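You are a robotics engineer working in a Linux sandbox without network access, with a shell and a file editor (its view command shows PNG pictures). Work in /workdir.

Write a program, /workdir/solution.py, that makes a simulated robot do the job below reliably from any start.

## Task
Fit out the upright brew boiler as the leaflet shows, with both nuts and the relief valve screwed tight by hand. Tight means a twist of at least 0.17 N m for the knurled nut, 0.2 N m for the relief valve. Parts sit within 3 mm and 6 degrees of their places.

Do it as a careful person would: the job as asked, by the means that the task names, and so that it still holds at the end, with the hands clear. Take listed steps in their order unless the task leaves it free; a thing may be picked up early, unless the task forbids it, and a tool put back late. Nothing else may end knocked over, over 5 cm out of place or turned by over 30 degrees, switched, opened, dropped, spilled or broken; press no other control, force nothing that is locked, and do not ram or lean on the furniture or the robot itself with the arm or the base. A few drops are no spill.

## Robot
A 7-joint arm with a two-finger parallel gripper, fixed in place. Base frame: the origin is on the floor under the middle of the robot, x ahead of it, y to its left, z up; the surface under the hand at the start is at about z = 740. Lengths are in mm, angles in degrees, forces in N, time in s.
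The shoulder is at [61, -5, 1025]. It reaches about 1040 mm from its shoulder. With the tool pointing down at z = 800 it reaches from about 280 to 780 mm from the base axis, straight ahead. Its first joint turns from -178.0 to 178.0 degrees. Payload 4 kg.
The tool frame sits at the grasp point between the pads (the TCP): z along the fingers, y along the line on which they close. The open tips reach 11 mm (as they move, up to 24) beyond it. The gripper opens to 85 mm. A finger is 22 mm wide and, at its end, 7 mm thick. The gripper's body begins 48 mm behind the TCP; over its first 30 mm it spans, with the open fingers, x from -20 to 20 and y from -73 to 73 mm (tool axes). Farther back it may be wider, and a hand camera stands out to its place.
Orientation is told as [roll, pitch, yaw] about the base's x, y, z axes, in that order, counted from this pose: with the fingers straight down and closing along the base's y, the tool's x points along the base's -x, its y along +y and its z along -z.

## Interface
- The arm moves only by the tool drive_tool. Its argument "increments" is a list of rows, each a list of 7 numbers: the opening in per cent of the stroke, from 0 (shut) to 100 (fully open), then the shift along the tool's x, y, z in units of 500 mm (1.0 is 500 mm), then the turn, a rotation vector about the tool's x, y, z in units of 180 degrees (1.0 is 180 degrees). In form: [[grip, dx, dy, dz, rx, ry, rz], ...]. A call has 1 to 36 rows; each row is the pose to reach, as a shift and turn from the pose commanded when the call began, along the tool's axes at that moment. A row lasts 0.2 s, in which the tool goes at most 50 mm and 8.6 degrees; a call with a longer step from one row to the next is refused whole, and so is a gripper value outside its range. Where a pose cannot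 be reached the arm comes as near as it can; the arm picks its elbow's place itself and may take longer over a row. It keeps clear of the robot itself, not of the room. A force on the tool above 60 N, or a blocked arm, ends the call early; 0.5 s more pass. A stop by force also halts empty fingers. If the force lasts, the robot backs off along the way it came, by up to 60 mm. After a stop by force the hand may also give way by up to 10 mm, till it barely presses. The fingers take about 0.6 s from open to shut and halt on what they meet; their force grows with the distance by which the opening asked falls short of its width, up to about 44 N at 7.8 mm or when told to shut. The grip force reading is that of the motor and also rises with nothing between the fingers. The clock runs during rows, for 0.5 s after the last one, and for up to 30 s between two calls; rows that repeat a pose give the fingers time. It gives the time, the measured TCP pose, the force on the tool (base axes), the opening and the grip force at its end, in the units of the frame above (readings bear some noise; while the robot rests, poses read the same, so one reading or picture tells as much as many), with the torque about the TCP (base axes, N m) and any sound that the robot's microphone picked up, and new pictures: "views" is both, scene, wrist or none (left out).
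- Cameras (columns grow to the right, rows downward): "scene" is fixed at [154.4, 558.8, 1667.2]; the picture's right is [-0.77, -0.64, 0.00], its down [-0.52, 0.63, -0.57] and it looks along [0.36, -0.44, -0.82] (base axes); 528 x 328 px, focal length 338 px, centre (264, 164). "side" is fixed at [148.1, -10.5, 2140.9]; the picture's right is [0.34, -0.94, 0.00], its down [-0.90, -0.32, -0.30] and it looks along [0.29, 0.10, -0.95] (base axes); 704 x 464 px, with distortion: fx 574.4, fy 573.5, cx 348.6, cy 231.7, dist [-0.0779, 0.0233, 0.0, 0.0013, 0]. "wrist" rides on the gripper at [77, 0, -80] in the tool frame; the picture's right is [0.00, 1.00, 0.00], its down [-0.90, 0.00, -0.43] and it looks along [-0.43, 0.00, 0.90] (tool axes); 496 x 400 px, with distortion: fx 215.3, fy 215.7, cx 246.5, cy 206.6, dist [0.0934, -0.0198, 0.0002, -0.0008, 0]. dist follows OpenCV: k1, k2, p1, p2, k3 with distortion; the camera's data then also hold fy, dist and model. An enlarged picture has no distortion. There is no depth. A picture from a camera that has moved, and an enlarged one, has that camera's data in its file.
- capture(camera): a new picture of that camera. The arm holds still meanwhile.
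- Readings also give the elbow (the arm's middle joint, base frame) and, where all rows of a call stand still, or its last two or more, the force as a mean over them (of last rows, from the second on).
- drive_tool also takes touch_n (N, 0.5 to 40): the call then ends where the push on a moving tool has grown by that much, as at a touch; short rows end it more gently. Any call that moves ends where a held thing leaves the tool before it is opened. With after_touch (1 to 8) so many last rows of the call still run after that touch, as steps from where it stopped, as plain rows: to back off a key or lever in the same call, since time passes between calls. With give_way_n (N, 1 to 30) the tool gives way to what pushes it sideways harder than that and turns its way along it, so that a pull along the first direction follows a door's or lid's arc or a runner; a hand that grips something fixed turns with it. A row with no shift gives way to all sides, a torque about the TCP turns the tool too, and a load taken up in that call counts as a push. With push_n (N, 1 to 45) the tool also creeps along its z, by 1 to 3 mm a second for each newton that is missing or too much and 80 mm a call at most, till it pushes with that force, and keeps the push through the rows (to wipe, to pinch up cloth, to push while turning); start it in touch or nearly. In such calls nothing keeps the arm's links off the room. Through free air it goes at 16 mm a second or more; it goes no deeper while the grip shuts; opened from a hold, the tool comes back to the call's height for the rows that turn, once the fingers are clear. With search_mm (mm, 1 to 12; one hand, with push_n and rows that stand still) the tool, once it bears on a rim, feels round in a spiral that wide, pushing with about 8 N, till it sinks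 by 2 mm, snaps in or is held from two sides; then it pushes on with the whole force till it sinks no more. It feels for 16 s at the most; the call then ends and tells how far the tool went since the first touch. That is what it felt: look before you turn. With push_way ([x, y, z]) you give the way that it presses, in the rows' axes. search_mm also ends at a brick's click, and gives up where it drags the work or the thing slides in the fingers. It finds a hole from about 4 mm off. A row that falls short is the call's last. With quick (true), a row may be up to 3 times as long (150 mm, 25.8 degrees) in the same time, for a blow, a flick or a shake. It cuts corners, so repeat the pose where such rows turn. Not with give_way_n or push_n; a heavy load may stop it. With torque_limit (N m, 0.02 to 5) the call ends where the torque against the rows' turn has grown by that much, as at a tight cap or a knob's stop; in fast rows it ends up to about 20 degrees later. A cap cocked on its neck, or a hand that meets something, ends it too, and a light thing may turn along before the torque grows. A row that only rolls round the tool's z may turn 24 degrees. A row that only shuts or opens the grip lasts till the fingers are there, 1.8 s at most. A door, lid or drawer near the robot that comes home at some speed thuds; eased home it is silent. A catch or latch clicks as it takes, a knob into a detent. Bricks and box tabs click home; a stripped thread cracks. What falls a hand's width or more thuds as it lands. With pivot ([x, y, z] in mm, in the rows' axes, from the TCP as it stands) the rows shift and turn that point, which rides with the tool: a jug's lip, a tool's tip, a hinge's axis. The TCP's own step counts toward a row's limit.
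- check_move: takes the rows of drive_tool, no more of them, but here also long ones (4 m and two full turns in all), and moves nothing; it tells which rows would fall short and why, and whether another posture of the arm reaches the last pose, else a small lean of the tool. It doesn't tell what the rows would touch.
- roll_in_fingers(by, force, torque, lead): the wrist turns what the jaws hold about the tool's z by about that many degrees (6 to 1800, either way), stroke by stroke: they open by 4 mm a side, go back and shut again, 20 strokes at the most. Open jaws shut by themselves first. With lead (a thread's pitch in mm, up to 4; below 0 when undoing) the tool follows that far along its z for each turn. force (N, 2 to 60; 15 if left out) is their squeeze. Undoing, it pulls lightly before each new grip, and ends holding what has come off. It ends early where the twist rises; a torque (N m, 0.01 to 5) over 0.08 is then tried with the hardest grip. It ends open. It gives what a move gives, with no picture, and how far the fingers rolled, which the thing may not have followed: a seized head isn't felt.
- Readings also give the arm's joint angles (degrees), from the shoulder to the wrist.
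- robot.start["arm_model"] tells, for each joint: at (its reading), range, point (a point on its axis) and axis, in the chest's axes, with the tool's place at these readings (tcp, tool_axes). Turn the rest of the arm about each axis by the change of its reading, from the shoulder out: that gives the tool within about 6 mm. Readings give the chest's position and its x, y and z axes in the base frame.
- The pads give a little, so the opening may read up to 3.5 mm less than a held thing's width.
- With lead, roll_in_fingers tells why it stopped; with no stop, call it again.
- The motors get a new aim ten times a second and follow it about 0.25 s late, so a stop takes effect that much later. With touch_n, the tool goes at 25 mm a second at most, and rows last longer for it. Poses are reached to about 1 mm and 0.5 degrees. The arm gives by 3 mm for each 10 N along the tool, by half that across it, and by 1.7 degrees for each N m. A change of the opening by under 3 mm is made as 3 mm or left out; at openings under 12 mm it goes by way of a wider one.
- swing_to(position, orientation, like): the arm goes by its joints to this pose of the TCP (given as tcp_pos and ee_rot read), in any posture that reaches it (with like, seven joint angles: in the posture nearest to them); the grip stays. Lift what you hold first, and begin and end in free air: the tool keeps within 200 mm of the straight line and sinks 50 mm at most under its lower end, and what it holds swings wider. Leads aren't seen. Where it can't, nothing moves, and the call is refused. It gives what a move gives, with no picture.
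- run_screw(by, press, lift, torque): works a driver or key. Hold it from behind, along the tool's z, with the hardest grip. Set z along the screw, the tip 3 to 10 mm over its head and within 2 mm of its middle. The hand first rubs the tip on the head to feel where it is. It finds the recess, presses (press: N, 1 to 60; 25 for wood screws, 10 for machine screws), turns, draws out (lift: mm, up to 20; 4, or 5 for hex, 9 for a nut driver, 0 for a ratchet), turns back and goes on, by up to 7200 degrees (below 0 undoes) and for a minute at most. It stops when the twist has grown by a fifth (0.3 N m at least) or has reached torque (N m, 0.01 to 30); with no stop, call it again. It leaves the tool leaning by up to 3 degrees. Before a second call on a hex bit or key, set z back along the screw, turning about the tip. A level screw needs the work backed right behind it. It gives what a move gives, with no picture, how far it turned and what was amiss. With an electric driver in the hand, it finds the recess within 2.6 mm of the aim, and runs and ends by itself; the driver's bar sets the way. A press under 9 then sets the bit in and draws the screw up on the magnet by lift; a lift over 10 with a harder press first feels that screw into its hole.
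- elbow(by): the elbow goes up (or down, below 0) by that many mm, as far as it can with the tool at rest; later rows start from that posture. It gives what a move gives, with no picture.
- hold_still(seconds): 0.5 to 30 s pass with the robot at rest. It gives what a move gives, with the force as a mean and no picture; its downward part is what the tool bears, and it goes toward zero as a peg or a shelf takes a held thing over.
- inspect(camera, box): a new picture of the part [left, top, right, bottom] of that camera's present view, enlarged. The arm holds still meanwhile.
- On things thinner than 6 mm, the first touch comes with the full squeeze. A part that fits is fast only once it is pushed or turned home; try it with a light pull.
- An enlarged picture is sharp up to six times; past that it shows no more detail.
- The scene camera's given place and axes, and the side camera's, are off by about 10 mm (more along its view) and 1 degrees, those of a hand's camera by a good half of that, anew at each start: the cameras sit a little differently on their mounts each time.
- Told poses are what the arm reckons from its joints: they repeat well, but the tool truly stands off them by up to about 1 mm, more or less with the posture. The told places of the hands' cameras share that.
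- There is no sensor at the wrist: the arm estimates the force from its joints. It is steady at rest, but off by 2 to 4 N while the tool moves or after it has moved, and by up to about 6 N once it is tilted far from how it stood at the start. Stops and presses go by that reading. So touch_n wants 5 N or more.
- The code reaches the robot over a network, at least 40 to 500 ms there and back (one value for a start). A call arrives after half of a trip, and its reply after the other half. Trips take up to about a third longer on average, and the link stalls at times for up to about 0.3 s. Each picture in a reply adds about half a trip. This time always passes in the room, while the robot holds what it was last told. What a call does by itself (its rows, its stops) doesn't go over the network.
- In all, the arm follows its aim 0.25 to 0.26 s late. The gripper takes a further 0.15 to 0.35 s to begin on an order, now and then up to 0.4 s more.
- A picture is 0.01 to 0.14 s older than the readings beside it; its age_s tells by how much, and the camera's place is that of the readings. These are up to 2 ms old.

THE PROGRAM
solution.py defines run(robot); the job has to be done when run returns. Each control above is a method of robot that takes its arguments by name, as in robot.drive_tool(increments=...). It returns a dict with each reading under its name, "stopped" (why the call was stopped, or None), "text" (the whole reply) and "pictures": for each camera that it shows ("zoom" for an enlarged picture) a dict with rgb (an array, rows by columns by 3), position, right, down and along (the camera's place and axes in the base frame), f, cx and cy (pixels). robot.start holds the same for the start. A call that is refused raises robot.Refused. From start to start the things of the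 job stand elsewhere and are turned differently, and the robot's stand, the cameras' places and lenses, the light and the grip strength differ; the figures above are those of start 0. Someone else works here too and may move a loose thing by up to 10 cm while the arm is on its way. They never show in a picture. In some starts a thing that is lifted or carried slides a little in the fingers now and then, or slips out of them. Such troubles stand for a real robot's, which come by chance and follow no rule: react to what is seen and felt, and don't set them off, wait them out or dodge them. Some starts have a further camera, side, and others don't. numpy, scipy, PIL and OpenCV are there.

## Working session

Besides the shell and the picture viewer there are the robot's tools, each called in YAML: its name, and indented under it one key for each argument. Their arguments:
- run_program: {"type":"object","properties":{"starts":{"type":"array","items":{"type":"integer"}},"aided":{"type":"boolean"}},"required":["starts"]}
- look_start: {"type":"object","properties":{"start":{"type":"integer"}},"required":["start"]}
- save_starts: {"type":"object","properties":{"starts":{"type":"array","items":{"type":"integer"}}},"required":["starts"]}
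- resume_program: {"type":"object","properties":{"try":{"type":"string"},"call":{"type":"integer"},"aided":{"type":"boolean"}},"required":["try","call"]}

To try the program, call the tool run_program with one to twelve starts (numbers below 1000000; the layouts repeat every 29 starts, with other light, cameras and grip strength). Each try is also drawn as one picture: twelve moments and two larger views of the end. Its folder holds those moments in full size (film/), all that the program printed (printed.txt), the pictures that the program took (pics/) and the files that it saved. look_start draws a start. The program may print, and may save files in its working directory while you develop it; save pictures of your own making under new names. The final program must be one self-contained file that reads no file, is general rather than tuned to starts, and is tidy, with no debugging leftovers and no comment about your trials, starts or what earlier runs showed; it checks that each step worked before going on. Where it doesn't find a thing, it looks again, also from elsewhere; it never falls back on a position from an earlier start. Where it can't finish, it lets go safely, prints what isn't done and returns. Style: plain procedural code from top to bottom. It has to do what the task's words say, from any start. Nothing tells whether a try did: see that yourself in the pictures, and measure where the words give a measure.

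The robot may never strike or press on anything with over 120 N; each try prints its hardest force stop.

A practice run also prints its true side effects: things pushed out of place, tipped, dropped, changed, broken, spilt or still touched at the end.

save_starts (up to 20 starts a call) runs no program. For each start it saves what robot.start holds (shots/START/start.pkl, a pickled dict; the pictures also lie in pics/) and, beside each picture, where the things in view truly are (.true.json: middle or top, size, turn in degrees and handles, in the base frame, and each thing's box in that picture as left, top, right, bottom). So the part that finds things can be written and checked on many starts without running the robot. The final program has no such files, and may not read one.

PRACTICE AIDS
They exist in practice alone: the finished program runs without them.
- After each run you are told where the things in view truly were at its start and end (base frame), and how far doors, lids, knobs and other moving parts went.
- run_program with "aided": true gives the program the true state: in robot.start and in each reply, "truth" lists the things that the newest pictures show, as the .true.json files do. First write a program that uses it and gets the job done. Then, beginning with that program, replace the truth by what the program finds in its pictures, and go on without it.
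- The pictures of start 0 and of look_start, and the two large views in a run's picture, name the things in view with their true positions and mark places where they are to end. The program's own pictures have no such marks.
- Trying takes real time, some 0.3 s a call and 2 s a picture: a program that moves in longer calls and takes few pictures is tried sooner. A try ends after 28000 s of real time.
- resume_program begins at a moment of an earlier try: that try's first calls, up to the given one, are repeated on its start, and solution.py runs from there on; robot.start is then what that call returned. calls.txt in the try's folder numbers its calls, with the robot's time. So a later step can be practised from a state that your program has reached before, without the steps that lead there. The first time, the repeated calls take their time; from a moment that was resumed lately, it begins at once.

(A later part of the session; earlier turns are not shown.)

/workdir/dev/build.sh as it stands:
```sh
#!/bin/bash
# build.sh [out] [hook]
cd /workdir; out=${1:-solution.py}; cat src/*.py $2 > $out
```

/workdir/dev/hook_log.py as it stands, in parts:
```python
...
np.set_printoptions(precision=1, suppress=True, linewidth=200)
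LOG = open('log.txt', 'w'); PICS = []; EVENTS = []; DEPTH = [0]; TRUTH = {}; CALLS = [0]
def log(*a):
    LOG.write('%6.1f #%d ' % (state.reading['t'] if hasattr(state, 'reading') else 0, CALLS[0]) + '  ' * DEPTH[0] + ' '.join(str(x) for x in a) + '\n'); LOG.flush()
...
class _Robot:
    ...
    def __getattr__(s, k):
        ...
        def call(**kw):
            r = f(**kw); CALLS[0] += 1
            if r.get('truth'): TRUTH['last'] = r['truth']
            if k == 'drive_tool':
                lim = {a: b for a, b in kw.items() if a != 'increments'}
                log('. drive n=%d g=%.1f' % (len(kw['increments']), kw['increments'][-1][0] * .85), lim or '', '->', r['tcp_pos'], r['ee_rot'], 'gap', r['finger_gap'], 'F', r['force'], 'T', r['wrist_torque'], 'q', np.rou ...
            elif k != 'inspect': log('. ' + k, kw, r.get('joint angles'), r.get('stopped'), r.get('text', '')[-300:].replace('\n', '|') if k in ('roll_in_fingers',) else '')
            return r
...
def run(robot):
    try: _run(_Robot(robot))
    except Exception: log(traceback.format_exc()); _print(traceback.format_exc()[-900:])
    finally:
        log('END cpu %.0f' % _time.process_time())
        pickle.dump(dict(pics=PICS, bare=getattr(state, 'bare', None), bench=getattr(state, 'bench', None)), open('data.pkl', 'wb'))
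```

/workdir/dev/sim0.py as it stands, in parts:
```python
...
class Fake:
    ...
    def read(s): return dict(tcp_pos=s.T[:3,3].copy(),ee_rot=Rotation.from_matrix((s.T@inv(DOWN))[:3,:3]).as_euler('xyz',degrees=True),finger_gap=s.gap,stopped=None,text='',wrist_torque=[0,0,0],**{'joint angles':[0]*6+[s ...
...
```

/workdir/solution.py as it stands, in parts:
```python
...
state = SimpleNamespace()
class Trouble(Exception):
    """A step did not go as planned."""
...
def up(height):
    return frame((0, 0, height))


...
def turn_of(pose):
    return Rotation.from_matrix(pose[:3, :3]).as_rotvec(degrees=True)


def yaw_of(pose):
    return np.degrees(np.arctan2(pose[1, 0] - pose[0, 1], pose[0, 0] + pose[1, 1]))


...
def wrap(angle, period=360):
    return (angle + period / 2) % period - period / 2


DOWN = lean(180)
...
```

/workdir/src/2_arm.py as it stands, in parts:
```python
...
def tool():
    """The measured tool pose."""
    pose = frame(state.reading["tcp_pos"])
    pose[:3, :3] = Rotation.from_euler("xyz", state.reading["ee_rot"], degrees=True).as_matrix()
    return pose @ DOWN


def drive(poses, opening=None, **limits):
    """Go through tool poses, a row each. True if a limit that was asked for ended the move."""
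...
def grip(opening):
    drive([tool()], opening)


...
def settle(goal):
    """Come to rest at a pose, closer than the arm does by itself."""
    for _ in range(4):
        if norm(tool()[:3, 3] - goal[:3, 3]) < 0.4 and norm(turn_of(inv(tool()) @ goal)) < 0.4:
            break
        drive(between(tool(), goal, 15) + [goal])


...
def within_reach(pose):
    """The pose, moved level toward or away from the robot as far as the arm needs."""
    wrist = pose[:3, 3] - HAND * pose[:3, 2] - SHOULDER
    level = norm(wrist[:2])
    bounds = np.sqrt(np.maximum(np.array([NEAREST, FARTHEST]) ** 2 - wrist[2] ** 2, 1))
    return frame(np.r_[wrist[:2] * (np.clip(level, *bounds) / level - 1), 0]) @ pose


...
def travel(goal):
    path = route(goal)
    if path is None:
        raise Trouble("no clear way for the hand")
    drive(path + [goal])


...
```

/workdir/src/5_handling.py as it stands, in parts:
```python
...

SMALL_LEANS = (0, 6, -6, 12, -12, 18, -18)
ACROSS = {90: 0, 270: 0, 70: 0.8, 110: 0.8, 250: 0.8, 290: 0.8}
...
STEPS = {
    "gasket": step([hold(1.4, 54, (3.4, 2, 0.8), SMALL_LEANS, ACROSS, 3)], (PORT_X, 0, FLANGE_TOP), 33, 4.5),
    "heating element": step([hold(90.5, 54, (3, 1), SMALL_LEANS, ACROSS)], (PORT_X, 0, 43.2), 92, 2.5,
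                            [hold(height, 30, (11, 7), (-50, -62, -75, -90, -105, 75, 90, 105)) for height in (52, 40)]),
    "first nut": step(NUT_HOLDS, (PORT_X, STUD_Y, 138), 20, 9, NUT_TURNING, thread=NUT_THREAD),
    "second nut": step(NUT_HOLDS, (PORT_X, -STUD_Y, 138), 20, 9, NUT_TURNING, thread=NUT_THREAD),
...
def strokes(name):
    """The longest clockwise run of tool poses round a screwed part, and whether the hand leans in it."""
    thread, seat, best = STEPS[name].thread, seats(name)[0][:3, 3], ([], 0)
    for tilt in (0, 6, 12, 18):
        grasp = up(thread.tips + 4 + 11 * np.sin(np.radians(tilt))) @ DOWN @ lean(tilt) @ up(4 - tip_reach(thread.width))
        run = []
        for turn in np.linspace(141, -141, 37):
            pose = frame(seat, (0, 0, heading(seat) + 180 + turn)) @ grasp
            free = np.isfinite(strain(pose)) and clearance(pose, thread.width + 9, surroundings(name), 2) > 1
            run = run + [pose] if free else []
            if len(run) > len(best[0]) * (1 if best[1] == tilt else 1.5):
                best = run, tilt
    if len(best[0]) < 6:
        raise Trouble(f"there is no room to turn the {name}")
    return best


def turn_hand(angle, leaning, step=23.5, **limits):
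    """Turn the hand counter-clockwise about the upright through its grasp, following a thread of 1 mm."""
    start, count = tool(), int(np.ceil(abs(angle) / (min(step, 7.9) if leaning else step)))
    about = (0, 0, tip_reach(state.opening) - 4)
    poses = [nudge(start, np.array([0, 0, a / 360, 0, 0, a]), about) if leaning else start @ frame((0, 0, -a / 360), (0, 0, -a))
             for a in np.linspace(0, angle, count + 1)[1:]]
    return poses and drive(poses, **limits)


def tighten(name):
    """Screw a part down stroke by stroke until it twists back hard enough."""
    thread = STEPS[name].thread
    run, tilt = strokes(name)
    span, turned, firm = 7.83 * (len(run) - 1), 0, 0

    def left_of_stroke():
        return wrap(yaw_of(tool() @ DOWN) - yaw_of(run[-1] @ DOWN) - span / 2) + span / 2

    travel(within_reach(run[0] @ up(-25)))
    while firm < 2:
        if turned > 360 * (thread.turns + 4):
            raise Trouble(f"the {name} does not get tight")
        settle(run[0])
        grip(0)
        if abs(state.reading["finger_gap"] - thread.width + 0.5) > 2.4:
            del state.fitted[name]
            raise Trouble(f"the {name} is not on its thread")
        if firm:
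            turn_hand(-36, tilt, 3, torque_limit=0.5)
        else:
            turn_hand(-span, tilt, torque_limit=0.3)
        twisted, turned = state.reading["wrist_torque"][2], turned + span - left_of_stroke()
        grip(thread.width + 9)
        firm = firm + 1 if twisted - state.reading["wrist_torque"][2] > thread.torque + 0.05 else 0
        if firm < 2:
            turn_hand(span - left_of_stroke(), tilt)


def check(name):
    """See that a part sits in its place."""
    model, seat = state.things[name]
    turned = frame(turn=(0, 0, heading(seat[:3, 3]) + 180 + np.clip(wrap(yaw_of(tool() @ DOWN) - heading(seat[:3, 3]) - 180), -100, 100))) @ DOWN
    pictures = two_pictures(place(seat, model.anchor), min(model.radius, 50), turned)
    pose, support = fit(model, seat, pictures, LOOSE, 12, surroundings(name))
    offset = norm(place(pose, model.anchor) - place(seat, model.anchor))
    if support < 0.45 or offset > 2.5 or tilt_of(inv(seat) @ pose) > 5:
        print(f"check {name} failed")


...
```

```bash
cd /workdir; cat runs/007_start0/log.txt | cut -c1-230 | sed -n '12,90p'; sed -n 20,48p runs/006_start0/log.txt | cut -c1-250
```

```text
over 327.9 e [-0.1 -0.5  0.8] [ 0.2  0.1 -0.1] z 923.6 yaw -69.3 F [0.9, 1.0, 0.5] Tz -0.12 gap 24.4 44.1  []
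touch 330.2 e [0. 0. 0.] [ 0.  0. -0.] z 909.5 yaw -69.2 F [0.9, 0.2, 0.3] Tz 0.02 gap 24.4 44.0 stopped in row 9: the force on the tool changed by as much a []
stroke 336.3 e [ 0.3 -0.5  0.6] [ 0.  -0.3  0.2] z 909.6 yaw 170.2 F [-0.2, 3.2, 2.3] Tz -0.02 gap 24.9 23.0  []
stroke 344.3 e [ 0.1 -0.4 -0.3] [ 0.1 -0.   0. ] z 908.3 yaw 170.0 F [0.3, -1.4, 0.0] Tz -0.17 gap 24.9 15.9  []
stroke 352.4 e [ 0.  -0.3 -1.1] [ 0.1 -0.1 -0.2] z 907.0 yaw 169.8 F [0.2, -1.6, -0.3] Tz -0.07 gap 24.4 16.5  []
stroke 361.4 e [-0.3 -0.2 -1.1] [ 0.1 -0.2  0. ] z 906.5 yaw 170.0 F [1.3, -2.2, 1.8] Tz -0.18 gap 24.9 17.0  []
stroke 369.1 e [ 0.1 -0.4 -0.5] [ 0.1 -0.1 -0.3] z 906.6 yaw 169.7 F [0.3, -0.2, 1.3] Tz -0.07 gap 24.9 20.9  []
stroke 378.4 e [ 0.9 -0.6 -0.9] [ 0.1 -0.3 -0.3] z 905.8 yaw 169.7 F [2.8, -2.5, -0.4] Tz 0.09 gap 24.4 16.6  []
stroke 386.3 e [-0.5 -0.1 -1. ] [ 0.  -0.3 -0.2] z 905.2 yaw 169.8 F [-0.5, -4.4, 1.1] Tz 0.01 gap 24.9 16.5  []
stroke 394.1 e [ 0.  -0.1 -1.4] [ 0.1 -0.1 -0.3] z 904.3 yaw 169.7 F [0.2, -3.2, 0.9] Tz -0.1 gap 24.9 16.5  []
stroke 402.3 e [-0.2  0.  -1.2] [-0.  -0.2 -0.3] z 904.1 yaw 169.7 F [-1.2, -1.0, -0.3] Tz -0.07 gap 24.4 16.7  []
stroke 410.1 e [-0.5 -0.4 -0.9] [ 0.1 -0.2 -0.5] z 903.9 yaw 169.5 F [0.6, -3.2, 0.1] Tz 0.04 gap 24.9 21.6  []
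stroke 418.0 e [-0.2 -0.4 -0.7] [-0.  -0.2 -0.4] z 903.6 yaw 169.6 F [-2.0, -0.6, 1.3] Tz -0.15 gap 24.9 16.8  []
stroke 426.2 e [-0.5 -0.1 -1.2] [-0.  -0.1 -0.4] z 902.6 yaw 169.6 F [0.0, -3.1, 0.7] Tz -0.07 gap 24.4 17.1  []
stroke 434.4 e [ 0.1 -0.2 -0.4] [ 0.1 -0.2  0. ] z 903.0 yaw 170.0 F [0.1, -1.6, 3.4] Tz -0.14 gap 24.4 17.5  []
stroke 441.6 e [0. 0. 0.] [-0. -0.  0.] z 902.0 yaw -29.7 F [-0.3, 1.0, -1.3] Tz -0.25 gap 24.4 17.0 stopped in row 2: the torque grew by the amount asked; the c []
   truth [([554.0, 187.0, 884.0], 49.0, 0), ([580.0, 120.0, 884.0], 102.0, 0)]
open 443.1 e [ 0.9 -0.7  0. ] [0.  0.1 0.1] z 902.0 yaw -29.6 F [0.8, 1.4, -1.0] Tz -0.02 gap 33.7 0.1  []
hard 444.3 e [ 1.  -0.4  0. ] [0.1 0.  0.1] z 902.0 yaw -29.6 F [2.0, 1.8, -1.1] Tz 0.0 gap 24.4 44.2  []
tight 0.5 448.9 e [ 0.3 -0.3  0. ] [0.3 0.  0.7] z 902.0 yaw -65.0 F [0.6, -0.5, 2.0] Tz 0.3 gap 24.9 43.5  []
   truth [([554.0, 187.0, 884.0], 49.0, 0), ([580.0, 120.0, 884.0], 80.0, 0)]
open 450.3 e [ 0.4 -0.3  0. ] [0.3 0.  0.1] z 902.0 yaw -65.6 F [0.1, 0.2, 0.6] Tz -0.05 gap 34.3 0.1  []
hard 453.1 e [ 1.  -0.6  0.3] [ 0.1 -0.2  0.2] z 902.3 yaw -29.5 F [-0.4, 1.7, 0.6] Tz 0.18 gap 24.4 43.8  []
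tight 0.9 456.6 e [ 0.1 -0.1  0.1] [-0.1 -0.   1. ] z 902.1 yaw -64.7 F [1.6, 1.7, -0.7] Tz 0.4 gap 24.9 43.6  []
   truth [([554.0, 187.0, 884.0], 49.0, 0), ([580.0, 120.0, 884.0], 79.0, 0)]
open 457.9 e [ 0.1 -0.2  0.2] [-0.1 -0.   0.3] z 902.2 yaw -65.4 F [1.8, 1.6, -0.5] Tz -0.05 gap 34.3 0.1  []
probe 467.3 e [0.8 0.1 0.3] [-0.1 -0.2  0.2] z 833.3 yaw -99.8 F [0.5, -2.2, 1.3] Tz -0.07 gap 13.6 44.0  []
lift 469.3 e [1.4 0.2 0.2] [-0.1 -0.2  0.2] z 903.2 yaw -99.8 F [1.0, 1.6, 0.1] Tz -0.14 gap 13.6 43.8  []
over 476.9 e [ 0.3 -0.1  0.7] [ 0.2 -0.2  0.2] z 964.7 yaw 21.0 F [-2.0, 0.9, 1.8] Tz -0.02 gap 13.6 43.8  []
touch 481.5 e [0. 0. 0.] [ 0. -0. -0.] z 915.2 yaw 21.0 F [-0.4, 0.6, 0.7] Tz 0.01 gap 13.6 43.3 stopped in row 20: the force on the tool changed by as much  []
   truth [([567.0, 153.0, 869.0], 35.0, 0)]
push 484.8 e [0. 0. 0.] [ 0. -0. -0.] z 915.2 yaw 21.0 F [0.3, 0.7, 1.4] Tz 0.0 gap 13.6 43.9 stopped in row 12: the force on the tool changed by as much  []
   truth [([567.0, 154.0, 869.0], 35.0, 0)]
washer 494.6 e [ 0.4 -0.7 -0.9] [-0.1  0.1  0.1] z 777.5 yaw -76.9 F [-3.0, 0.8, 0.2] Tz -0.06 gap 24.0 17.2  []
down 503.4 e [ 0.4  0.1 -0.4] [-0.   0.  -0.2] z 891.5 yaw 20.6 F [0.8, 0.8, 0.1] Tz 0.01 gap 24.0 17.2  []
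   truth [([626.0, 176.0, 869.0], 21.0, 0)]
   truth [([351.0, 418.0, 746.0], 62.0, 0, [740.0, 752.0]), ([351.0, 419.0, 807.0], 62.0, 0, [800.0, 813.0]), ([393.0, 314.0, 746.0], 101.0, 0, [740.0, 752.0])]
over 116.2 [553.9, 187.5, 927.4] [0.1, -0.2, -68.8] F [-0.9, 1.1, 0.0] T [-0.11, -0.12, -0.07] gap 24.9 43.8 None []
STOP stopped in row 10: the force on the tool changed by as much as was asked; the commanded pose now lies on the row's line, as far along as the tool got
touch 119.2 [554.3, 187.4, 909.8] [0.1, -0.2, -69.3] F [2.6, -0.5, 1.6] T [0.24, 0.32, 0.01] gap 24.9 43.6 stopped in row 10: the force on the tool changed by as much as was asked; the commanded pose now lies on the row's line, as far along as the to
   truth [([351.0, 418.0, 746.0], 62.0, 0, [740.0, 752.0]), ([351.0, 419.0, 807.0], 62.0, 0, [800.0, 813.0]), ([351.0, 418.0, 940.0], 62.0, 0, [934.0, 946.0]), ([556.0, 189.0, 940.0], 53.0, 0, [934.0, 946.0]), ([554.0, 188.0, 908.0], 53.0, 0, [902.0,
roll 168.4 [554.7, 186.9, 908.9] [0.6, 0.0, 110.5] F [-0.9, 1.6, -1.4] T [-0.17, 0.02, 0.04] gap 37.6 0.0 None ['fingers rolled: 720.0', 'strokes: 5']
   truth [([351.0, 418.0, 746.0], 62.0, 0, [740.0, 752.0]), ([351.0, 419.0, 807.0], 62.0, 0, [800.0, 813.0]), ([351.0, 418.0, 940.0], 62.0, 0, [934.0, 946.0]), ([556.0, 189.0, 940.0], 53.0, 0, [934.0, 946.0]), ([554.0, 188.0, 908.0], 53.0, 0, [902.0,
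t: 168.4
tcp_pos: [554.7, 186.9, 908.9]
ee_rot: [0.6, 0.0, 110.5]
force: [-0.9, 1.6, -1.4]
mean force: [-0.93, 1.52, -1.39]
wrist_torque: [-0.17, 0.02, 0.04]
finger_gap: 37.6
gripper_force: 0.0
joint angles: [35.6, 38.2, 26.2, 80.9, -17.4, 65.5, -76.4]
elbow: [276.9, 147.9, 1354.1]
chest position: [0.1, -0.1, 1024.9]
chest axes: [[1.0, 0.0, 0.0], [0.0, 1.0, 0.0], [0.0, 0.0, 1.0]]
fingers rolled: 720.0
strokes: 5
roll 228.2 [555.5, 187.0, 907.8] [1.5, -0.1, 110.1] F [-0.1, 1.2, -0.7] T [-0.2, 0.0, -0.07] gap 37.6 0.0 None ['fingers rolled: 720.0', 'strokes: 6']
   truth [([351.0, 418.0, 746.0], 62.0, 0, [740.0, 752.0]), ([351.0, 419.0, 807.0], 62.0, 0, [800.0, 813.0]), ([351.0, 418.0, 940.0], 62.0, 0, [934.0, 946.0]), ([556.0, 189.0, 940.0], 53.0, 0, [934.0, 946.0]), ([554.0, 188.0, 908.0], 53.0, 0, [902.0,
roll 289.2 [554.6, 187.5, 906.7] [2.1, 0.4, 109.6] F [0.4, 1.2, 1.4] T [-0.16, 0.11, 0.01] gap 37.6 0.0 None ['fingers rolled: 720.0', 'strokes: 6']
   truth [([351.0, 418.0, 746.0], 62.0, 0, [740.0, 752.0]), ([351.0, 419.0, 807.0], 62.0, 0, [800.0, 813.0]), ([351.0, 418.0, 940.0], 62.0, 0, [934.0, 946.0]), ([556.0, 189.0, 940.0], 53.0, 0, [934.0, 946.0]), ([554.0, 188.0, 908.0], 53.0, 0, [902.0,
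roll 302.0 [554.5, 187.9, 907.0] [1.5, 0.9, 93.1] F [-0.2, 1.1, 0.8] T [-0.24, -0.06, -0.21] gap 37.2 0.1 the twist at the wrist rose to the torque asked for ['fingers rolled: 1.0', 'strokes: 2', 'stopped: the twist at the wrist rose to the torque as
   truth [([351.0, 418.0, 746.0], 62.0, 0, [740.0, 752.0]), ([351.0, 419.0, 807.0], 62.0, 0, [800.0, 813.0]), ([351.0, 418.0, 940.0], 62.0, 0, [934.0, 946.0]), ([556.0, 189.0, 940.0], 53.0, 0, [934.0, 946.0]), ([554.0, 188.0, 908.0], 53.0, 0, [902.0,
at knurled nut 316.0 [426.1, 274.5, 909.8] [1.1, 0.7, -23.3] F [0.5, -0.2, 1.7] T [0.07, 0.1, -0.1] gap 38.7 0.1 None ['out of reach, approached as far as the arm can: row 1 (row 1: joint 6, 7 at its end (1 is at the shoulder); short by 30.0 mm and 7
shut 317.3 [425.3, 273.3, 906.9] [1.5, 0.5, -23.3] F [-0.3, 0.8, 2.0] T [-0.01, -0.03, 0.05] gap 0.0 35.3 None ['out of reach, approached as far as the arm can: row 1 (row 1: joint 6, 7 at its end (1 is at the shoulder); short by 28.0 mm and 7.0 degr
```

```bash
cd /workdir
python - <<'EOF'
p='src/5_handling.py'; s=open(p).read()
old=s[s.index("def tighten(name)"):s.index("def check(name)")]
new='''def tighten(name):
    """Screw a part down in quick strokes, and then in slow ones until it twists back hard enough."""
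    thread = STEPS[name].thread
    run, tilt = strokes(name)
    span, turned, slow = STROKE_STEP * (len(run) - 1), 0, False
    travel(within_reach(run[0] @ up(-25)))
    for _ in range(int(360 * (thread.turns + 2) / span) + 8):
        settle(run[0])
        grip(0)
        if abs(state.reading["finger_gap"] - thread.width + 0.5) > 2.4:
            del state.fitted[name]
            raise Trouble(f"the {name} is not on its thread")
        if not slow:
            slow = turn_hand(-span, tilt, torque_limit=0.25) or turned > 360 * (thread.turns + 1)
        elif turn_hand(-min(span, 60), tilt, 3, torque_limit=thread.torque + 0.08):
            turn_hand(-15, tilt, 1.5, torque_limit=0.6)
            grip(thread.width + 9)
            return
        else:
            slow = False
        stroke = wrap(yaw_of(run[0] @ DOWN) - yaw_of(tool() @ DOWN) - span / 2) + span / 2
        turned += stroke
        grip(thread.width + 9)
        turn_hand(stroke, tilt)
    raise Trouble(f"the {name} does not get tight")


'''
s=s.replace(old,new)
s=s.replace("for turn in np.linspace(141, -141, 37):","for turn in STROKE_STEP * np.arange(18, -19, -1):")
s=s.replace('SMALL_LEANS = (','STROKE_STEP = 7.8\nSMALL_LEANS = (')
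s=s.replace("    return poses and drive(poses, **limits)","    return drive(poses, **limits)")
open(p,'w').write(s)
p='src/2_arm.py'; s=open(p).read()
s=s.replace('''    """Come to rest at a pose, closer than the arm does by itself."""
    for _ in range(4):
        if norm(tool()[:3, 3] - goal[:3, 3]) < 0.4 and norm(turn_of(inv(tool()) @ goal)) < 0.4:''','''    """Come to rest at a pose, as near as the arm can."""
    for _ in range(3):
        if norm(tool()[:3, 3] - goal[:3, 3]) < 0.8 and norm(turn_of(inv(tool()) @ goal)) < 0.7:''')
open(p,'w').write(s)
p='dev/hook_log.py'; s=open(p).read()
s=s.replace("""            r = f(**kw); CALLS[0] += 1
""","""            r = f(**kw); CALLS[0] += 1
            if r.get('t', 0) > GUARD or CALLS[0] > 1500: raise KeyboardInterrupt('time guard')
""").replace("LOG = open(","GUARD = 1300; LOG = open(").replace("except Exception: log(","except BaseException: log(")
open(p,'w').write(s)
EOF
dev/build.sh solution.py dev/hook_log.py; python -c "import ast;ast.parse(open('solution.py').read())"
```

```text
(no output)
```

run_program:
  starts: [1,2,5,17,0,3]
  aided: true

```text
start 1: the program ran to its end; ended at 729 s after 396 calls; force stops 0; side effects: none; picture: runs/011_start1/film.png
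truly, at the start (base frame, mm): upright brew boiler middle [601.0, 154.0, 816.0], turned -60.0 degrees; flange gasket middle [629.0, 450.0, 757.0], turned -84.0 degrees; coiled heating element middle [723.0, -123.0, 790.0], turned -103.0 degrees; thermostat probe middle [638.0, -55.0, 787.0], turned -79.0 degrees; copper washer middle [636.0, 365.0, 757.0], turned -84.0 degrees; knurled nut middle [456.0, 539.0, 746.0], turned 103.0 degrees; knurled nut middle [500.0, 411.0, 754.0], turned -34.0 degrees; relief valve middle [447.0, -25.0, 752.0], turned -95.0 degrees; kitting board middle [604.0, -113.0, 790.0], turned -79.0 degrees
truly, at the end (base frame, mm): upright brew boiler middle [601.0, 154.0, 816.0], turned -60.0 degrees; flange gasket middle [589.0, 172.0, 867.0], turned -60.0 degrees; coiled heating element middle [589.0, 172.0, 833.0], turned -60.0 degrees; thermostat probe middle [589.0, 172.0, 869.0], turned 120.0 degrees; copper washer middle [622.0, 118.0, 869.0], turned -62.0 degrees; knurled nut middle [621.0, 191.0, 884.0], turned 32.0 degrees; knurled nut middle [559.0, 154.0, 884.0], turned -93.0 degrees; relief valve middle [622.0, 118.0, 895.0], turned 60.0 degrees; leaflet middle [838.0, 290.0, 873.0], turned -86.0 degrees; kitting board middle [604.0, -113.0, 790.0], turned -79.0 degrees; kitting board middle [591.0, 400.0, 748.0], turned -84.0 degrees
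500 Trouble with the relief valve: the relief valve cannot be grasped as it lies.

start 2: the program ran to its end; ended at 577 s after 325 calls; force stops 0; side effects: wb valve is still touched; picture: runs/011_start2/film.png
truly, at the start (base frame, mm): upright brew boiler middle [566.0, 125.0, 816.0], turned 131.0 degrees; flange gasket middle [609.0, 423.0, 757.0], turned -90.0 degrees; coiled heating element middle [587.0, -252.0, 790.0], turned 119.0 degrees; thermostat probe middle [584.0, -92.0, 787.0], turned -75.0 degrees; copper washer middle [605.0, 338.0, 757.0], turned -90.0 degrees; knurled nut middle [391.0, 293.0, 746.0], turned -10.0 degrees; knurled nut middle [541.0, 320.0, 754.0], turned -4.0 degrees; relief valve middle [332.0, -68.0, 752.0], turned -64.0 degrees; kitting board middle [554.0, -152.0, 790.0], turned -75.0 degrees; leaflet middle [799.0, 46.0, 873.0], turned -88.0 degrees
truly, at the end (base frame, mm): upright brew boiler middle [566.0, 125.0, 816.0], turned 131.0 degrees; flange gasket middle [580.0, 109.0, 867.0], turned -49.0 degrees; coiled heating element middle [580.0, 109.0, 833.0], turned 131.0 degrees; thermostat probe middle [580.0, 109.0, 869.0], turned 13.0 degrees; copper washer middle [539.0, 156.0, 869.0], turned 67.0 degrees; knurled nut middle [553.0, 85.0, 885.0], turned -28.0 degrees; knurled nut middle [608.0, 132.0, 884.0], turned 137.0 degrees; relief valve middle [599.0, -270.0, 1055.0], turned 6.0 degrees; kitting board middle [554.0, -152.0, 790.0], turned -75.0 degrees; brass elbow middle [811.0, -336.0, 752.0], turned 154.0 degrees; brass elbow middle [811.0, -385.0, 752.0], turned -160.0 degrees; brass elbow middle [860.0, -336.0, 752.0], turned -32.0 degrees; parts bin middle [860.0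, -360.0, 770.0], turned -90.0 degrees; brass elbow middle [860.0, -385.0, 752.0], turned 56.0 degrees
508 Trouble with the relief valve: there is no place to set the relief valve down.
541 Trouble with the relief valve: there is no place to set the relief valve down.
574 Trouble with the relief valve: there is no place to set the relief valve down.

start 5: the program ran to its end; ended at 713 s after 364 calls; force stops 0; side effects: none; picture: runs/011_start5/film.png
truly, at the start (base frame, mm): upright brew boiler middle [704.0, 129.0, 816.0], turned 78.0 degrees; flange gasket middle [643.0, 377.0, 757.0], turned -93.0 degrees; coiled heating element middle [520.0, -122.0, 790.0], turned 171.0 degrees; thermostat probe middle [759.0, -59.0, 787.0], turned -65.0 degrees; copper washer middle [636.0, 293.0, 757.0], turned -93.0 degrees; knurled nut middle [638.0, 516.0, 746.0], turned -104.0 degrees; knurled nut middle [594.0, 309.0, 754.0], turned -83.0 degrees; relief valve middle [577.0, -19.0, 752.0], turned 28.0 degrees
truly, at the end (base frame, mm): upright brew boiler middle [704.0, 129.0, 816.0], turned 78.0 degrees; flange gasket middle [699.0, 107.0, 867.0], turned -102.0 degrees; coiled heating element middle [699.0, 108.0, 833.0], turned -103.0 degrees; thermostat probe middle [699.0, 108.0, 869.0], turned -45.0 degrees; copper washer middle [713.0, 168.0, 869.0], turned 125.0 degrees; knurled nut middle [664.0, 115.0, 884.0], turned -23.0 degrees; knurled nut middle [735.0, 100.0, 884.0], turned 144.0 degrees; relief valve middle [713.0, 169.0, 895.0], turned 131.0 degrees; kitting board middle [597.0, 335.0, 748.0], turned -93.0 degrees; leaflet middle [1003.0, 127.0, 873.0], turned -89.0 degrees; kitting board middle [738.0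, -123.0, 790.0], turned -65.0 degrees

start 17: the program ran to its end; ended at 255 s after 116 calls; force stops 0; side effects: none; picture: runs/011_start17/film.png
truly, at the start (base frame, mm): upright brew boiler middle [616.0, 63.0, 816.0], turned -102.0 degrees; flange gasket middle [648.0, 354.0, 757.0], turned -96.0 degrees; coiled heating element middle [418.0, -5.0, 790.0], turned 118.0 degrees; thermostat probe middle [627.0, -165.0, 787.0], turned -111.0 degrees; copper washer middle [636.0, 269.0, 757.0], turned -96.0 degrees; knurled nut middle [420.0, 244.0, 746.0], turned -101.0 degrees; knurled nut middle [373.0, 142.0, 746.0], turned -13.0 degrees; relief valve middle [368.0, -107.0, 752.0], turned -138.0 degrees; kitting board middle [600.0, 313.0, 748.0], turned -96.0 degrees
truly, at the end (base frame, mm): upright brew boiler middle [616.0, 63.0, 816.0], turned -102.0 degrees; flange gasket middle [621.0, 85.0, 867.0], turned -102.0 degrees; coiled heating element middle [353.0, -55.0, 762.0], turned -129.0 degrees; thermostat probe middle [627.0, -165.0, 787.0], turned -111.0 degrees; copper washer middle [636.0, 269.0, 757.0], turned -96.0 degrees; knurled nut middle [420.0, 244.0, 746.0], turned -101.0 degrees; knurled nut middle [373.0, 142.0, 746.0], turned -13.0 degrees; relief valve middle [367.0, -109.0, 752.0], turned -143.0 degrees; kitting board middle [568.0, -196.0, 790.0], turned -111.0 degrees; kitting board middle [600.0, 313.0, 748.0], turned -96.0 degrees; leaflet middle [826.0, 70.0, 873.0], turned -88.0 degrees
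132 Trouble with the heating element: the fingers did not close on the heating element.
192 Trouble with the heating element: the heating element is no longer where it was.
254 Trouble with the heating element: the heating element is no longer where it was.

start 0: the program ran to its end; ended at 646 s after 358 calls; force stops 0; side effects: none; picture: runs/011_start0/film.png
truly, at the start (base frame, mm): upright brew boiler middle [588.0, 162.0, 816.0], turned 21.0 degrees; flange gasket middle [574.0, 465.0, 757.0], turned -77.0 degrees; coiled heating element middle [607.0, -189.0, 790.0], turned 31.0 degrees; thermostat probe middle [628.0, -14.0, 787.0], turned -86.0 degrees; copper washer middle [591.0, 382.0, 757.0], turned -77.0 degrees; knurled nut middle [351.0, 418.0, 746.0], turned 62.0 degrees; knurled nut middle [393.0, 314.0, 746.0], turned 101.0 degrees; relief valve middle [586.0, 0.0, 760.0], turned -164.0 degrees; kitting board middle [587.0, -67.0, 790.0], turned -86.0 degrees
truly, at the end (base frame, mm): upright brew boiler middle [588.0, 162.0, 816.0], turned 21.0 degrees; flange gasket middle [567.0, 154.0, 867.0], turned -159.0 degrees; coiled heating element middle [568.0, 154.0, 833.0], turned 21.0 degrees; thermostat probe middle [568.0, 154.0, 869.0], turned -158.0 degrees; copper washer middle [625.0, 176.0, 869.0], turned -59.0 degrees; knurled nut middle [554.0, 188.0, 884.0], turned 72.0 degrees; knurled nut middle [580.0, 120.0, 884.0], turned -98.0 degrees; relief valve middle [586.0, 0.0, 760.0], turned -164.0 degrees; kitting board middle [586.0, -67.0, 790.0], turned -86.0 degrees; brass elbow middle [811.0, -336.0, 752.0], turned 154.0 degrees; brass elbow middle [811.0, -385.0, 752.0], turned -160.0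 degrees; brass elbow middle [860.0, -336.0, 752.0], turned -32.0 degrees; parts bin middle [860.0, -360.0, 770.0], turned -90.0 degrees; brass elbow middle [860.0, -385.0, 752.0], turned 56.0 degrees
329 Trouble with the second nut: the fingers did not close on the second nut.
573 Trouble with the relief valve: the relief valve cannot be grasped as it lies.
606 Trouble with the relief valve: the relief valve cannot be grasped as it lies.
646 Trouble with the relief valve: the relief valve cannot be grasped as it lies.

start 3: the program ran to its end; ended at 660 s after 362 calls; force stops 0; side effects: none; picture: runs/011_start3/film.png
truly, at the start (base frame, mm): upright brew boiler middle [536.0, 217.0, 816.0], turned -2.0 degrees; flange gasket middle [658.0, 469.0, 757.0], turned -97.0 degrees; coiled heating element middle [634.0, 13.0, 790.0], turned -26.0 degrees; thermostat probe middle [645.0, -66.0, 787.0], turned -93.0 degrees; copper washer middle [645.0, 385.0, 757.0], turned -97.0 degrees; knurled nut middle [438.0, 354.0, 746.0], turned 63.0 degrees; knurled nut middle [591.0, 370.0, 754.0], turned -15.0 degrees; relief valve middle [559.0, -109.0, 760.0], turned -45.0 degrees
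truly, at the end (base frame, mm): upright brew boiler middle [536.0, 216.0, 816.0], turned -2.0 degrees; flange gasket middle [514.0, 217.0, 867.0], turned -2.0 degrees; coiled heating element middle [513.0, 217.0, 833.0], turned 178.0 degrees; thermostat probe middle [513.0, 217.0, 869.0], turned 174.0 degrees; copper washer middle [577.0, 214.0, 869.0], turned -93.0 degrees; knurled nut middle [515.0, 253.0, 884.0], turned 42.0 degrees; knurled nut middle [513.0, 181.0, 887.0], turned -78.0 degrees; relief valve middle [577.0, 215.0, 895.0], turned 117.0 degrees; leaflet middle [863.0, 267.0, 873.0], turned -95.0 degrees; kitting board middle [609.0, 429.0, 748.0], turned -97.0 degrees; kitting board middle [598.0, -114.0, 790.0], turned -93.0 degrees
```

```bash
cd /workdir; cat > dev/tl.sh <<'EOF'
#!/bin/bash
# tighten log
grep -E "> tighten|torque_limit|fit (first|relief|second)|PRINT" $1/log.txt | sed -E 's/\. drive //; s/the torque grew.*/TQ/; s/stopped in //' | cut -c1-200
EOF
chmod +x dev/tl.sh; dev/tl.sh runs/011_start3; echo; dev/tl.sh runs/011_start2 | head -16
```

```text
 152.0 #91     fit first nut [ 0.2  0.1 20.1] yaw 20.5 tilt 179.6 moved [-0.4  0.1 -0.1] [-0.  0. -0.] support 0.52
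 161.2 #98   > tighten first nut
 167.7 #103     n=12 g=0.0 {'torque_limit': 0.25} -> [514.6, 253.3, 902.5] [0.1, -0.2, 68.8] gap 24.8 F [0.4, 2.0, 1.6] T [-0.55, 0.15, 0.01] q [ 66  54  76  85 -53  81 -99]  
 183.2 #107     n=12 g=0.0 {'torque_limit': 0.25} -> [514.6, 252.6, 902.4] [0.1, -0.2, 68.5] gap 24.4 F [0.0, 1.0, 2.2] T [-0.19, 0.11, -0.03] q [ 66  56  79  85 -55  83 -98]  
 195.8 #111     n=12 g=0.0 {'torque_limit': 0.25} -> [514.6, 253.1, 902.1] [0.0, -0.2, 69.0] gap 24.4 F [-0.7, 0.7, 1.8] T [-0.33, -0.21, 0.11] q [  65   53   73   85  -51   80 -100]  
 210.4 #115     n=12 g=0.0 {'torque_limit': 0.25} -> [514.5, 252.9, 902.8] [-0.1, 0.4, -50.2] gap 24.8 F [1.2, 1.3, 1.5] T [-0.48, 0.31, -0.06] q [  2  46 -50  82  36  69  73] row 3: TQ
 215.2 #119     n=20 g=0.0 {'torque_limit': 0.25} -> [514.6, 253.1, 902.0] [-0.1, 0.4, -70.0] gap 24.4 F [0.4, 0.4, 0.2] T [-0.14, 0.03, -0.04] q [ -3  53 -65  82  48  76  45]  
 228.1 #126     n=12 g=0.0 {'torque_limit': 0.25} -> [514.2, 252.7, 902.9] [-0.1, 0.2, 68.6] gap 24.4 F [1.8, -1.5, 1.4] T [-0.4, 0.24, -0.01] q [ 66  56  78  85 -54  83 -99]  
 243.6 #132     n=12 g=0.0 {'torque_limit': 0.25} -> [514.4, 252.8, 902.7] [0.0, -0.3, 68.7] gap 24.4 F [-0.5, 1.1, 1.6] T [-0.23, 0.05, 0.0] q [ 66  54  76  85 -53  81 -99]  
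 259.9 #138     n=12 g=0.0 {'torque_limit': 0.25} -> [514.7, 253.0, 902.3] [0.0, -0.2, 158.0] gap 24.8 F [-1.1, 0.7, 1.8] T [-0.36, 0.01, 0.05] q [ 49  39  34  84 -23  64 -32] row 9: TQ
 270.1 #142     n=20 g=0.0 {'torque_limit': 0.25} -> [514.5, 252.9, 902.8] [0.0, 0.2, -70.2] gap 24.4 F [0.0, 0.5, 1.7] T [-0.25, 0.09, -0.03] q [  0  47 -54  82  39  70  51]  
 279.5 #147     n=12 g=0.0 {'torque_limit': 0.25} -> [514.1, 252.6, 902.8] [-0.1, -0.1, 68.6] gap 24.4 F [0.2, -3.7, 1.1] T [-0.18, 0.13, 0.04] q [  65   52   71   85  -49   78 -102]  
 295.4 #154     n=12 g=0.0 {'torque_limit': 0.25} -> [515.6, 254.3, 902.5] [-0.2, 0.1, -141.6] gap 24.4 F [-1.2, -1.1, 1.6] T [-0.34, -0.11, -0.15] q [ 40  36  18  84 -13  62  20] row 7: TQ
 303.8 #159     n=20 g=0.0 {'torque_limit': 0.25} -> [513.7, 253.5, 904.1] [0.1, -0.1, -25.8] gap 24.4 F [0.2, 1.2, 1.1] T [-0.13, 0.06, -0.32] q [ -6  60 -78  82  58  84  83] row 6: TQ
 306.1 #160     n=10 g=0.0 {'torque_limit': 0.6} -> [513.5, 253.9, 904.1] [0.1, 0.0, -39.5] gap 24.8 F [1.4, 0.8, 1.8] T [-0.26, 0.29, 0.35] q [ -5  58 -75  82  56  82  70]  
 316.0 #166     fit first nut [514.9 252.8 883.4] yaw -2.8 tilt 3.5 moved [0.6 0.2 0.4] [ 2.6 -2.9 -1.3] support 0.72
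 332.1 #180     fit first nut [ 0.6  0.2 20. ] yaw -59.2 tilt 180.0 moved [-0.4 -0.  -0. ] [ 0. -0.  0.] support 0.52
 338.4 #184   > tighten second nut
 342.5 #188     n=12 g=0.0 {'torque_limit': 0.25} -> [512.4, 181.0, 902.6] [0.0, -0.1, 61.1] gap 24.8 F [0.8, 0.4, 1.7] T [-0.25, 0.17, -0.16] q [ 62  53  79  92 -53  80 -96]  
 353.9 #192     n=12 g=0.0 {'torque_limit': 0.25} -> [512.4, 181.1, 902.6] [-0.1, -0.1, 61.6] gap 24.8 F [-0.4, 1.0, 1.8] T [-0.32, 0.11, -0.03] q [ 62  52  78  92 -52  79 -96]  
 368.3 #196     n=12 g=0.0 {'torque_limit': 0.25} -> [512.3, 180.7, 902.4] [-0.1, -0.1, 61.2] gap 24.1 F [-1.6, 0.7, 0.9] T [-0.35, 0.11, -0.01] q [ 62  52  78  93 -52  79 -96]  
 380.7 #200     n=12 g=0.0 {'torque_limit': 0.25} -> [512.4, 181.1, 903.8] [0.0, 0.4, -59.4] gap 24.8 F [0.2, 0.3, 1.4] T [-0.27, -0.13, 0.01] q [ -6  40 -47  89  31  64  73] row 3: TQ
 387.8 #206     n=20 g=0.0 {'torque_limit': 0.25} -> [512.6, 181.0, 903.3] [-0.2, -0.2, -77.9] gap 24.8 F [0.0, 2.2, 0.7] T [-0.49, 0.07, -0.06] q [-13  49 -64  89  46  72  43]  
 398.3 #210     n=12 g=0.0 {'torque_limit': 0.25} -> [512.8, 180.9, 903.9] [-0.2, 0.0, -41.5] gap 24.8 F [-0.8, 1.1, 1.5] T [-0.45, 0.07, -0.1] q [-14  52 -70  89  50  75  76] row 2: TQ
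 405.7 #217     n=20 g=0.0 {'torque_limit': 0.25} -> [512.9, 179.6, 904.1] [-0.2, -0.1, -77.7] gap 24.8 F [-2.7, -0.8, 1.0] T [-0.21, -0.07, 0.04] q [-12  47 -61  89  43  70  46]  
 416.2 #222     n=12 g=0.0 {'torque_limit': 0.25} -> [512.5, 181.4, 903.8] [-0.3, 0.1, -66.1] gap 24.8 F [0.9, 1.0, 2.5] T [-0.32, 0.06, 0.13] q [-10  45 -58  89  40  69  59] row 3: TQ
 421.3 #226     n=20 g=0.0 {'torque_limit': 0.25} -> [512.8, 181.2, 903.8] [-0.6, 0.1, -73.1] gap 24.4 F [0.8, 0.6, 1.4] T [-0.14, 0.23, 0.11] q [-14  52 -69  88  49  75  46] row 19: TQ
 427.7 #227     n=10 g=0.0 {'torque_limit': 0.6} -> [512.7, 181.4, 903.9] [-0.7, 0.1, -87.8] gap 24.4 F [0.0, 1.2, 0.9] T [-0.25, 0.26, 0.08] q [-13  50 -66  88  46  73  33]  
 435.7 #233     fit first nut [512.6 180.5 885.6] yaw -3.3 tilt 2.3 moved [ 0.1 -0.1  2.2] [ 1.6 -2.2 -1.7] support 0.64
 514.4 #289       fit relief valve [-9.8  0.  18.9] yaw -150.1 tilt 105.0 moved [0.1 0.4 0.3] [-0.1  0.1  0. ] support 0.75
 524.1 #292       fit relief valve [-9.7 -0.1 18.8] yaw -150.1 tilt 105.0 moved [-0.   0.1  0.1] [-0.  0.  0.] support 0.74
 549.4 #310     fit relief valve [ 1.1 -0.1 24.2] yaw 147.1 tilt 179.8 moved [ 1.  -0.  -0.3] [0.1 0.1 0.4] support 0.69
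 559.3 #317   > tighten relief valve
 566.4 #321     n=12 g=0.0 {'torque_limit': 0.25} -> [576.0, 214.9, 921.3] [0.0, 0.1, 62.2] gap 22.0 F [0.3, -0.1, 1.1] T [-0.17, 0.18, -0.08] q [  54   53   69   74  -49   83 -107]  
 580.5 #326     n=12 g=0.0 {'torque_limit': 0.25} -> [576.1, 215.1, 922.1] [0.0, -0.3, 62.0] gap 22.8 F [1.9, 1.2, 0.9] T [-0.07, 0.21, 0.01] q [  54   54   72   74  -51   85 -106]  
 597.0 #332     n=12 g=0.0 {'torque_limit': 0.25} -> [575.7, 214.6, 921.0] [-0.1, 0.3, 62.0] gap 22.8 F [1.0, -3.3, 0.1] T [-0.15, 0.03, 0.02] q [  55   55   72   74  -51   85 -106]  
 614.4 #338     n=12 g=0.0 {'torque_limit': 0.25} -> [576.3, 215.0, 922.7] [0.1, -0.3, 62.4] gap 22.4 F [-0.6, 0.8, 1.0] T [-0.09, 0.1, -0.14] q [  54   54   70   74  -50   84 -106]  
 629.4 #344     n=12 g=0.0 {'torque_limit': 0.25} -> [576.1, 214.9, 922.0] [0.0, 0.0, 62.3] gap 22.8 F [0.0, -0.3, 1.5] T [-0.02, 0.02, -0.05] q [  55   55   73   74  -52   86 -105]  
 644.2 #350     n=12 g=0.0 {'torque_limit': 0.25} -> [575.8, 215.0, 923.4] [0.1, 0.4, -36.6] gap 22.8 F [0.8, 0.7, 1.5] T [-0.32, -0.03, 0.17] q [ -3  51 -55  71  40  78  94] row 2: TQ
 649.5 #355     n=20 g=0.0 {'torque_limit': 0.28} -> [575.6, 215.3, 922.6] [0.0, 0.1, -34.1] gap 22.8 F [-0.1, 1.5, 1.0] T [-0.12, 0.05, -0.09] q [ -5  55 -65  71  48  82  92] row 7: TQ
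 651.9 #356     n=10 g=0.0 {'torque_limit': 0.6} -> [575.8, 215.3, 922.5] [0.0, 0.2, -48.1] gap 22.4 F [-0.4, 0.8, 1.2] T [-0.29, 0.08, 0.21] q [ -5  53 -62  71  46  80  79]  
 660.0 #362     fit relief valve [575.9 215.  892.7] yaw -1.7 tilt 2.4 moved [-0.4  1.  -0.1] [ 2.4  0.8 -0.1] support 0.65

 162.3 #99     fit first nut [ 0.1 -0.  19.3] yaw 144.9 tilt 179.9 moved [-0.2  0.2 -0. ] [ 0. -0. -0.] support 0.51
 169.8 #104   > tighten first nut
 177.7 #108     n=12 g=0.0 {'torque_limit': 0.25} -> [553.1, 84.9, 903.0] [0.2, 0.2, 49.3] gap 24.8 F [-1.1, -0.6, 0.3] T [-0.09, 0.0, -0.07] q [ 48  52  75  89 -51  79 -99]  
 192.3 #114     n=12 g=0.0 {'torque_limit': 0.25} -> [553.7, 85.1, 903.3] [0.1, -0.2, 49.0] gap 23.9 F [-1.1, -2.3, -0.9] T [-0.07, 0.52, 0.05] q [ 48  53  76  90 -52  80 -98]  
 208.0 #119     n=12 g=0.0 {'torque_limit': 0.25} -> [553.5, 85.0, 902.1] [0.0, 0.0, 49.1] gap 24.8 F [1.3, -0.7, -0.1] T [0.06, 0.29, -0.19] q [ 50  56  81  90 -55  83 -96]  
 223.3 #123     n=12 g=0.0 {'torque_limit': 0.25} -> [553.3, 85.3, 902.5] [-0.1, 0.2, 49.2] gap 24.8 F [-0.8, -0.7, -0.1] T [-0.02, 0.12, -0.03] q [ 49  54  79  90 -54  81 -97]  
 234.5 #127     n=12 g=0.0 {'torque_limit': 0.25} -> [553.2, 85.1, 902.8] [0.0, -0.1, 49.1] gap 23.9 F [0.9, -0.7, -0.7] T [-0.05, 0.35, 0.0] q [ 50  56  81  90 -55  82 -96]  
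 246.8 #132     n=12 g=0.0 {'torque_limit': 0.25} -> [553.3, 85.3, 903.0] [-0.2, 0.2, 48.8] gap 24.8 F [-1.0, 0.3, -0.2] T [-0.24, 0.16, -0.11] q [ 50  55  80  90 -54  82 -97]  
 258.0 #136     n=12 g=0.0 {'torque_limit': 0.25} -> [552.8, 84.7, 903.6] [0.1, 0.0, -70.8] gap 24.8 F [0.7, 0.8, -0.5] T [-0.25, 0.12, -0.13] q [-16  41 -43  87  30  64  75] row 3: TQ
 265.0 #142     n=20 g=0.0 {'torque_limit': 0.25} -> [553.4, 84.3, 904.1] [0.2, 0.1, -56.2] gap 24.5 F [0.6, 0.4, -0.2] T [-0.13, 0.14, -0.02] q [-25  52 -69  86  50  75  75] row 10: TQ
 268.0 #143     n=10 g=0.0 {'torque_limit': 0.6} -> [553.2, 84.2, 904.0] [0.3, 0.1, -71.1] gap 24.5 F [1.6, 0.1, 0.2] T [-0.15, 0.22, 0.1] q [-24  50 -65  87  47  73  62]  
 275.6 #149     fit first nut [552.9  84.7 884.2] yaw 128.2 tilt 0.8 moved [0.2 0.5 0.7] [-0.3  0.9 -2.8] support 0.64
 294.5 #162     fit first nut [ 0.2 -0.1 22.1] yaw -104.7 tilt 179.9 moved [ 0.1  0.1 -0.2] [0. 0. 0.] support 0.58
 300.9 #166   > tighten second nut
 311.0 #170     n=12 g=0.0 {'torque_limit': 0.25} -> [607.6, 131.9, 903.2] [0.1, 0.1, 53.0] gap 24.5 F [1.7, -0.4, -0.7] T [-0.08, 0.39, -0.18] q [  45   57   72   74  -53   84 -105]  
 324.7 #176     n=12 g=0.0 {'torque_limit': 0.25} -> [607.9, 132.3, 902.6] [0.1, 0.2, 52.7] gap 24.5 F [-0.1, -1.0, -0.2] T [0.1, 0.16, -0.04] q [  45   57   72   74  -53   84 -105]  
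```

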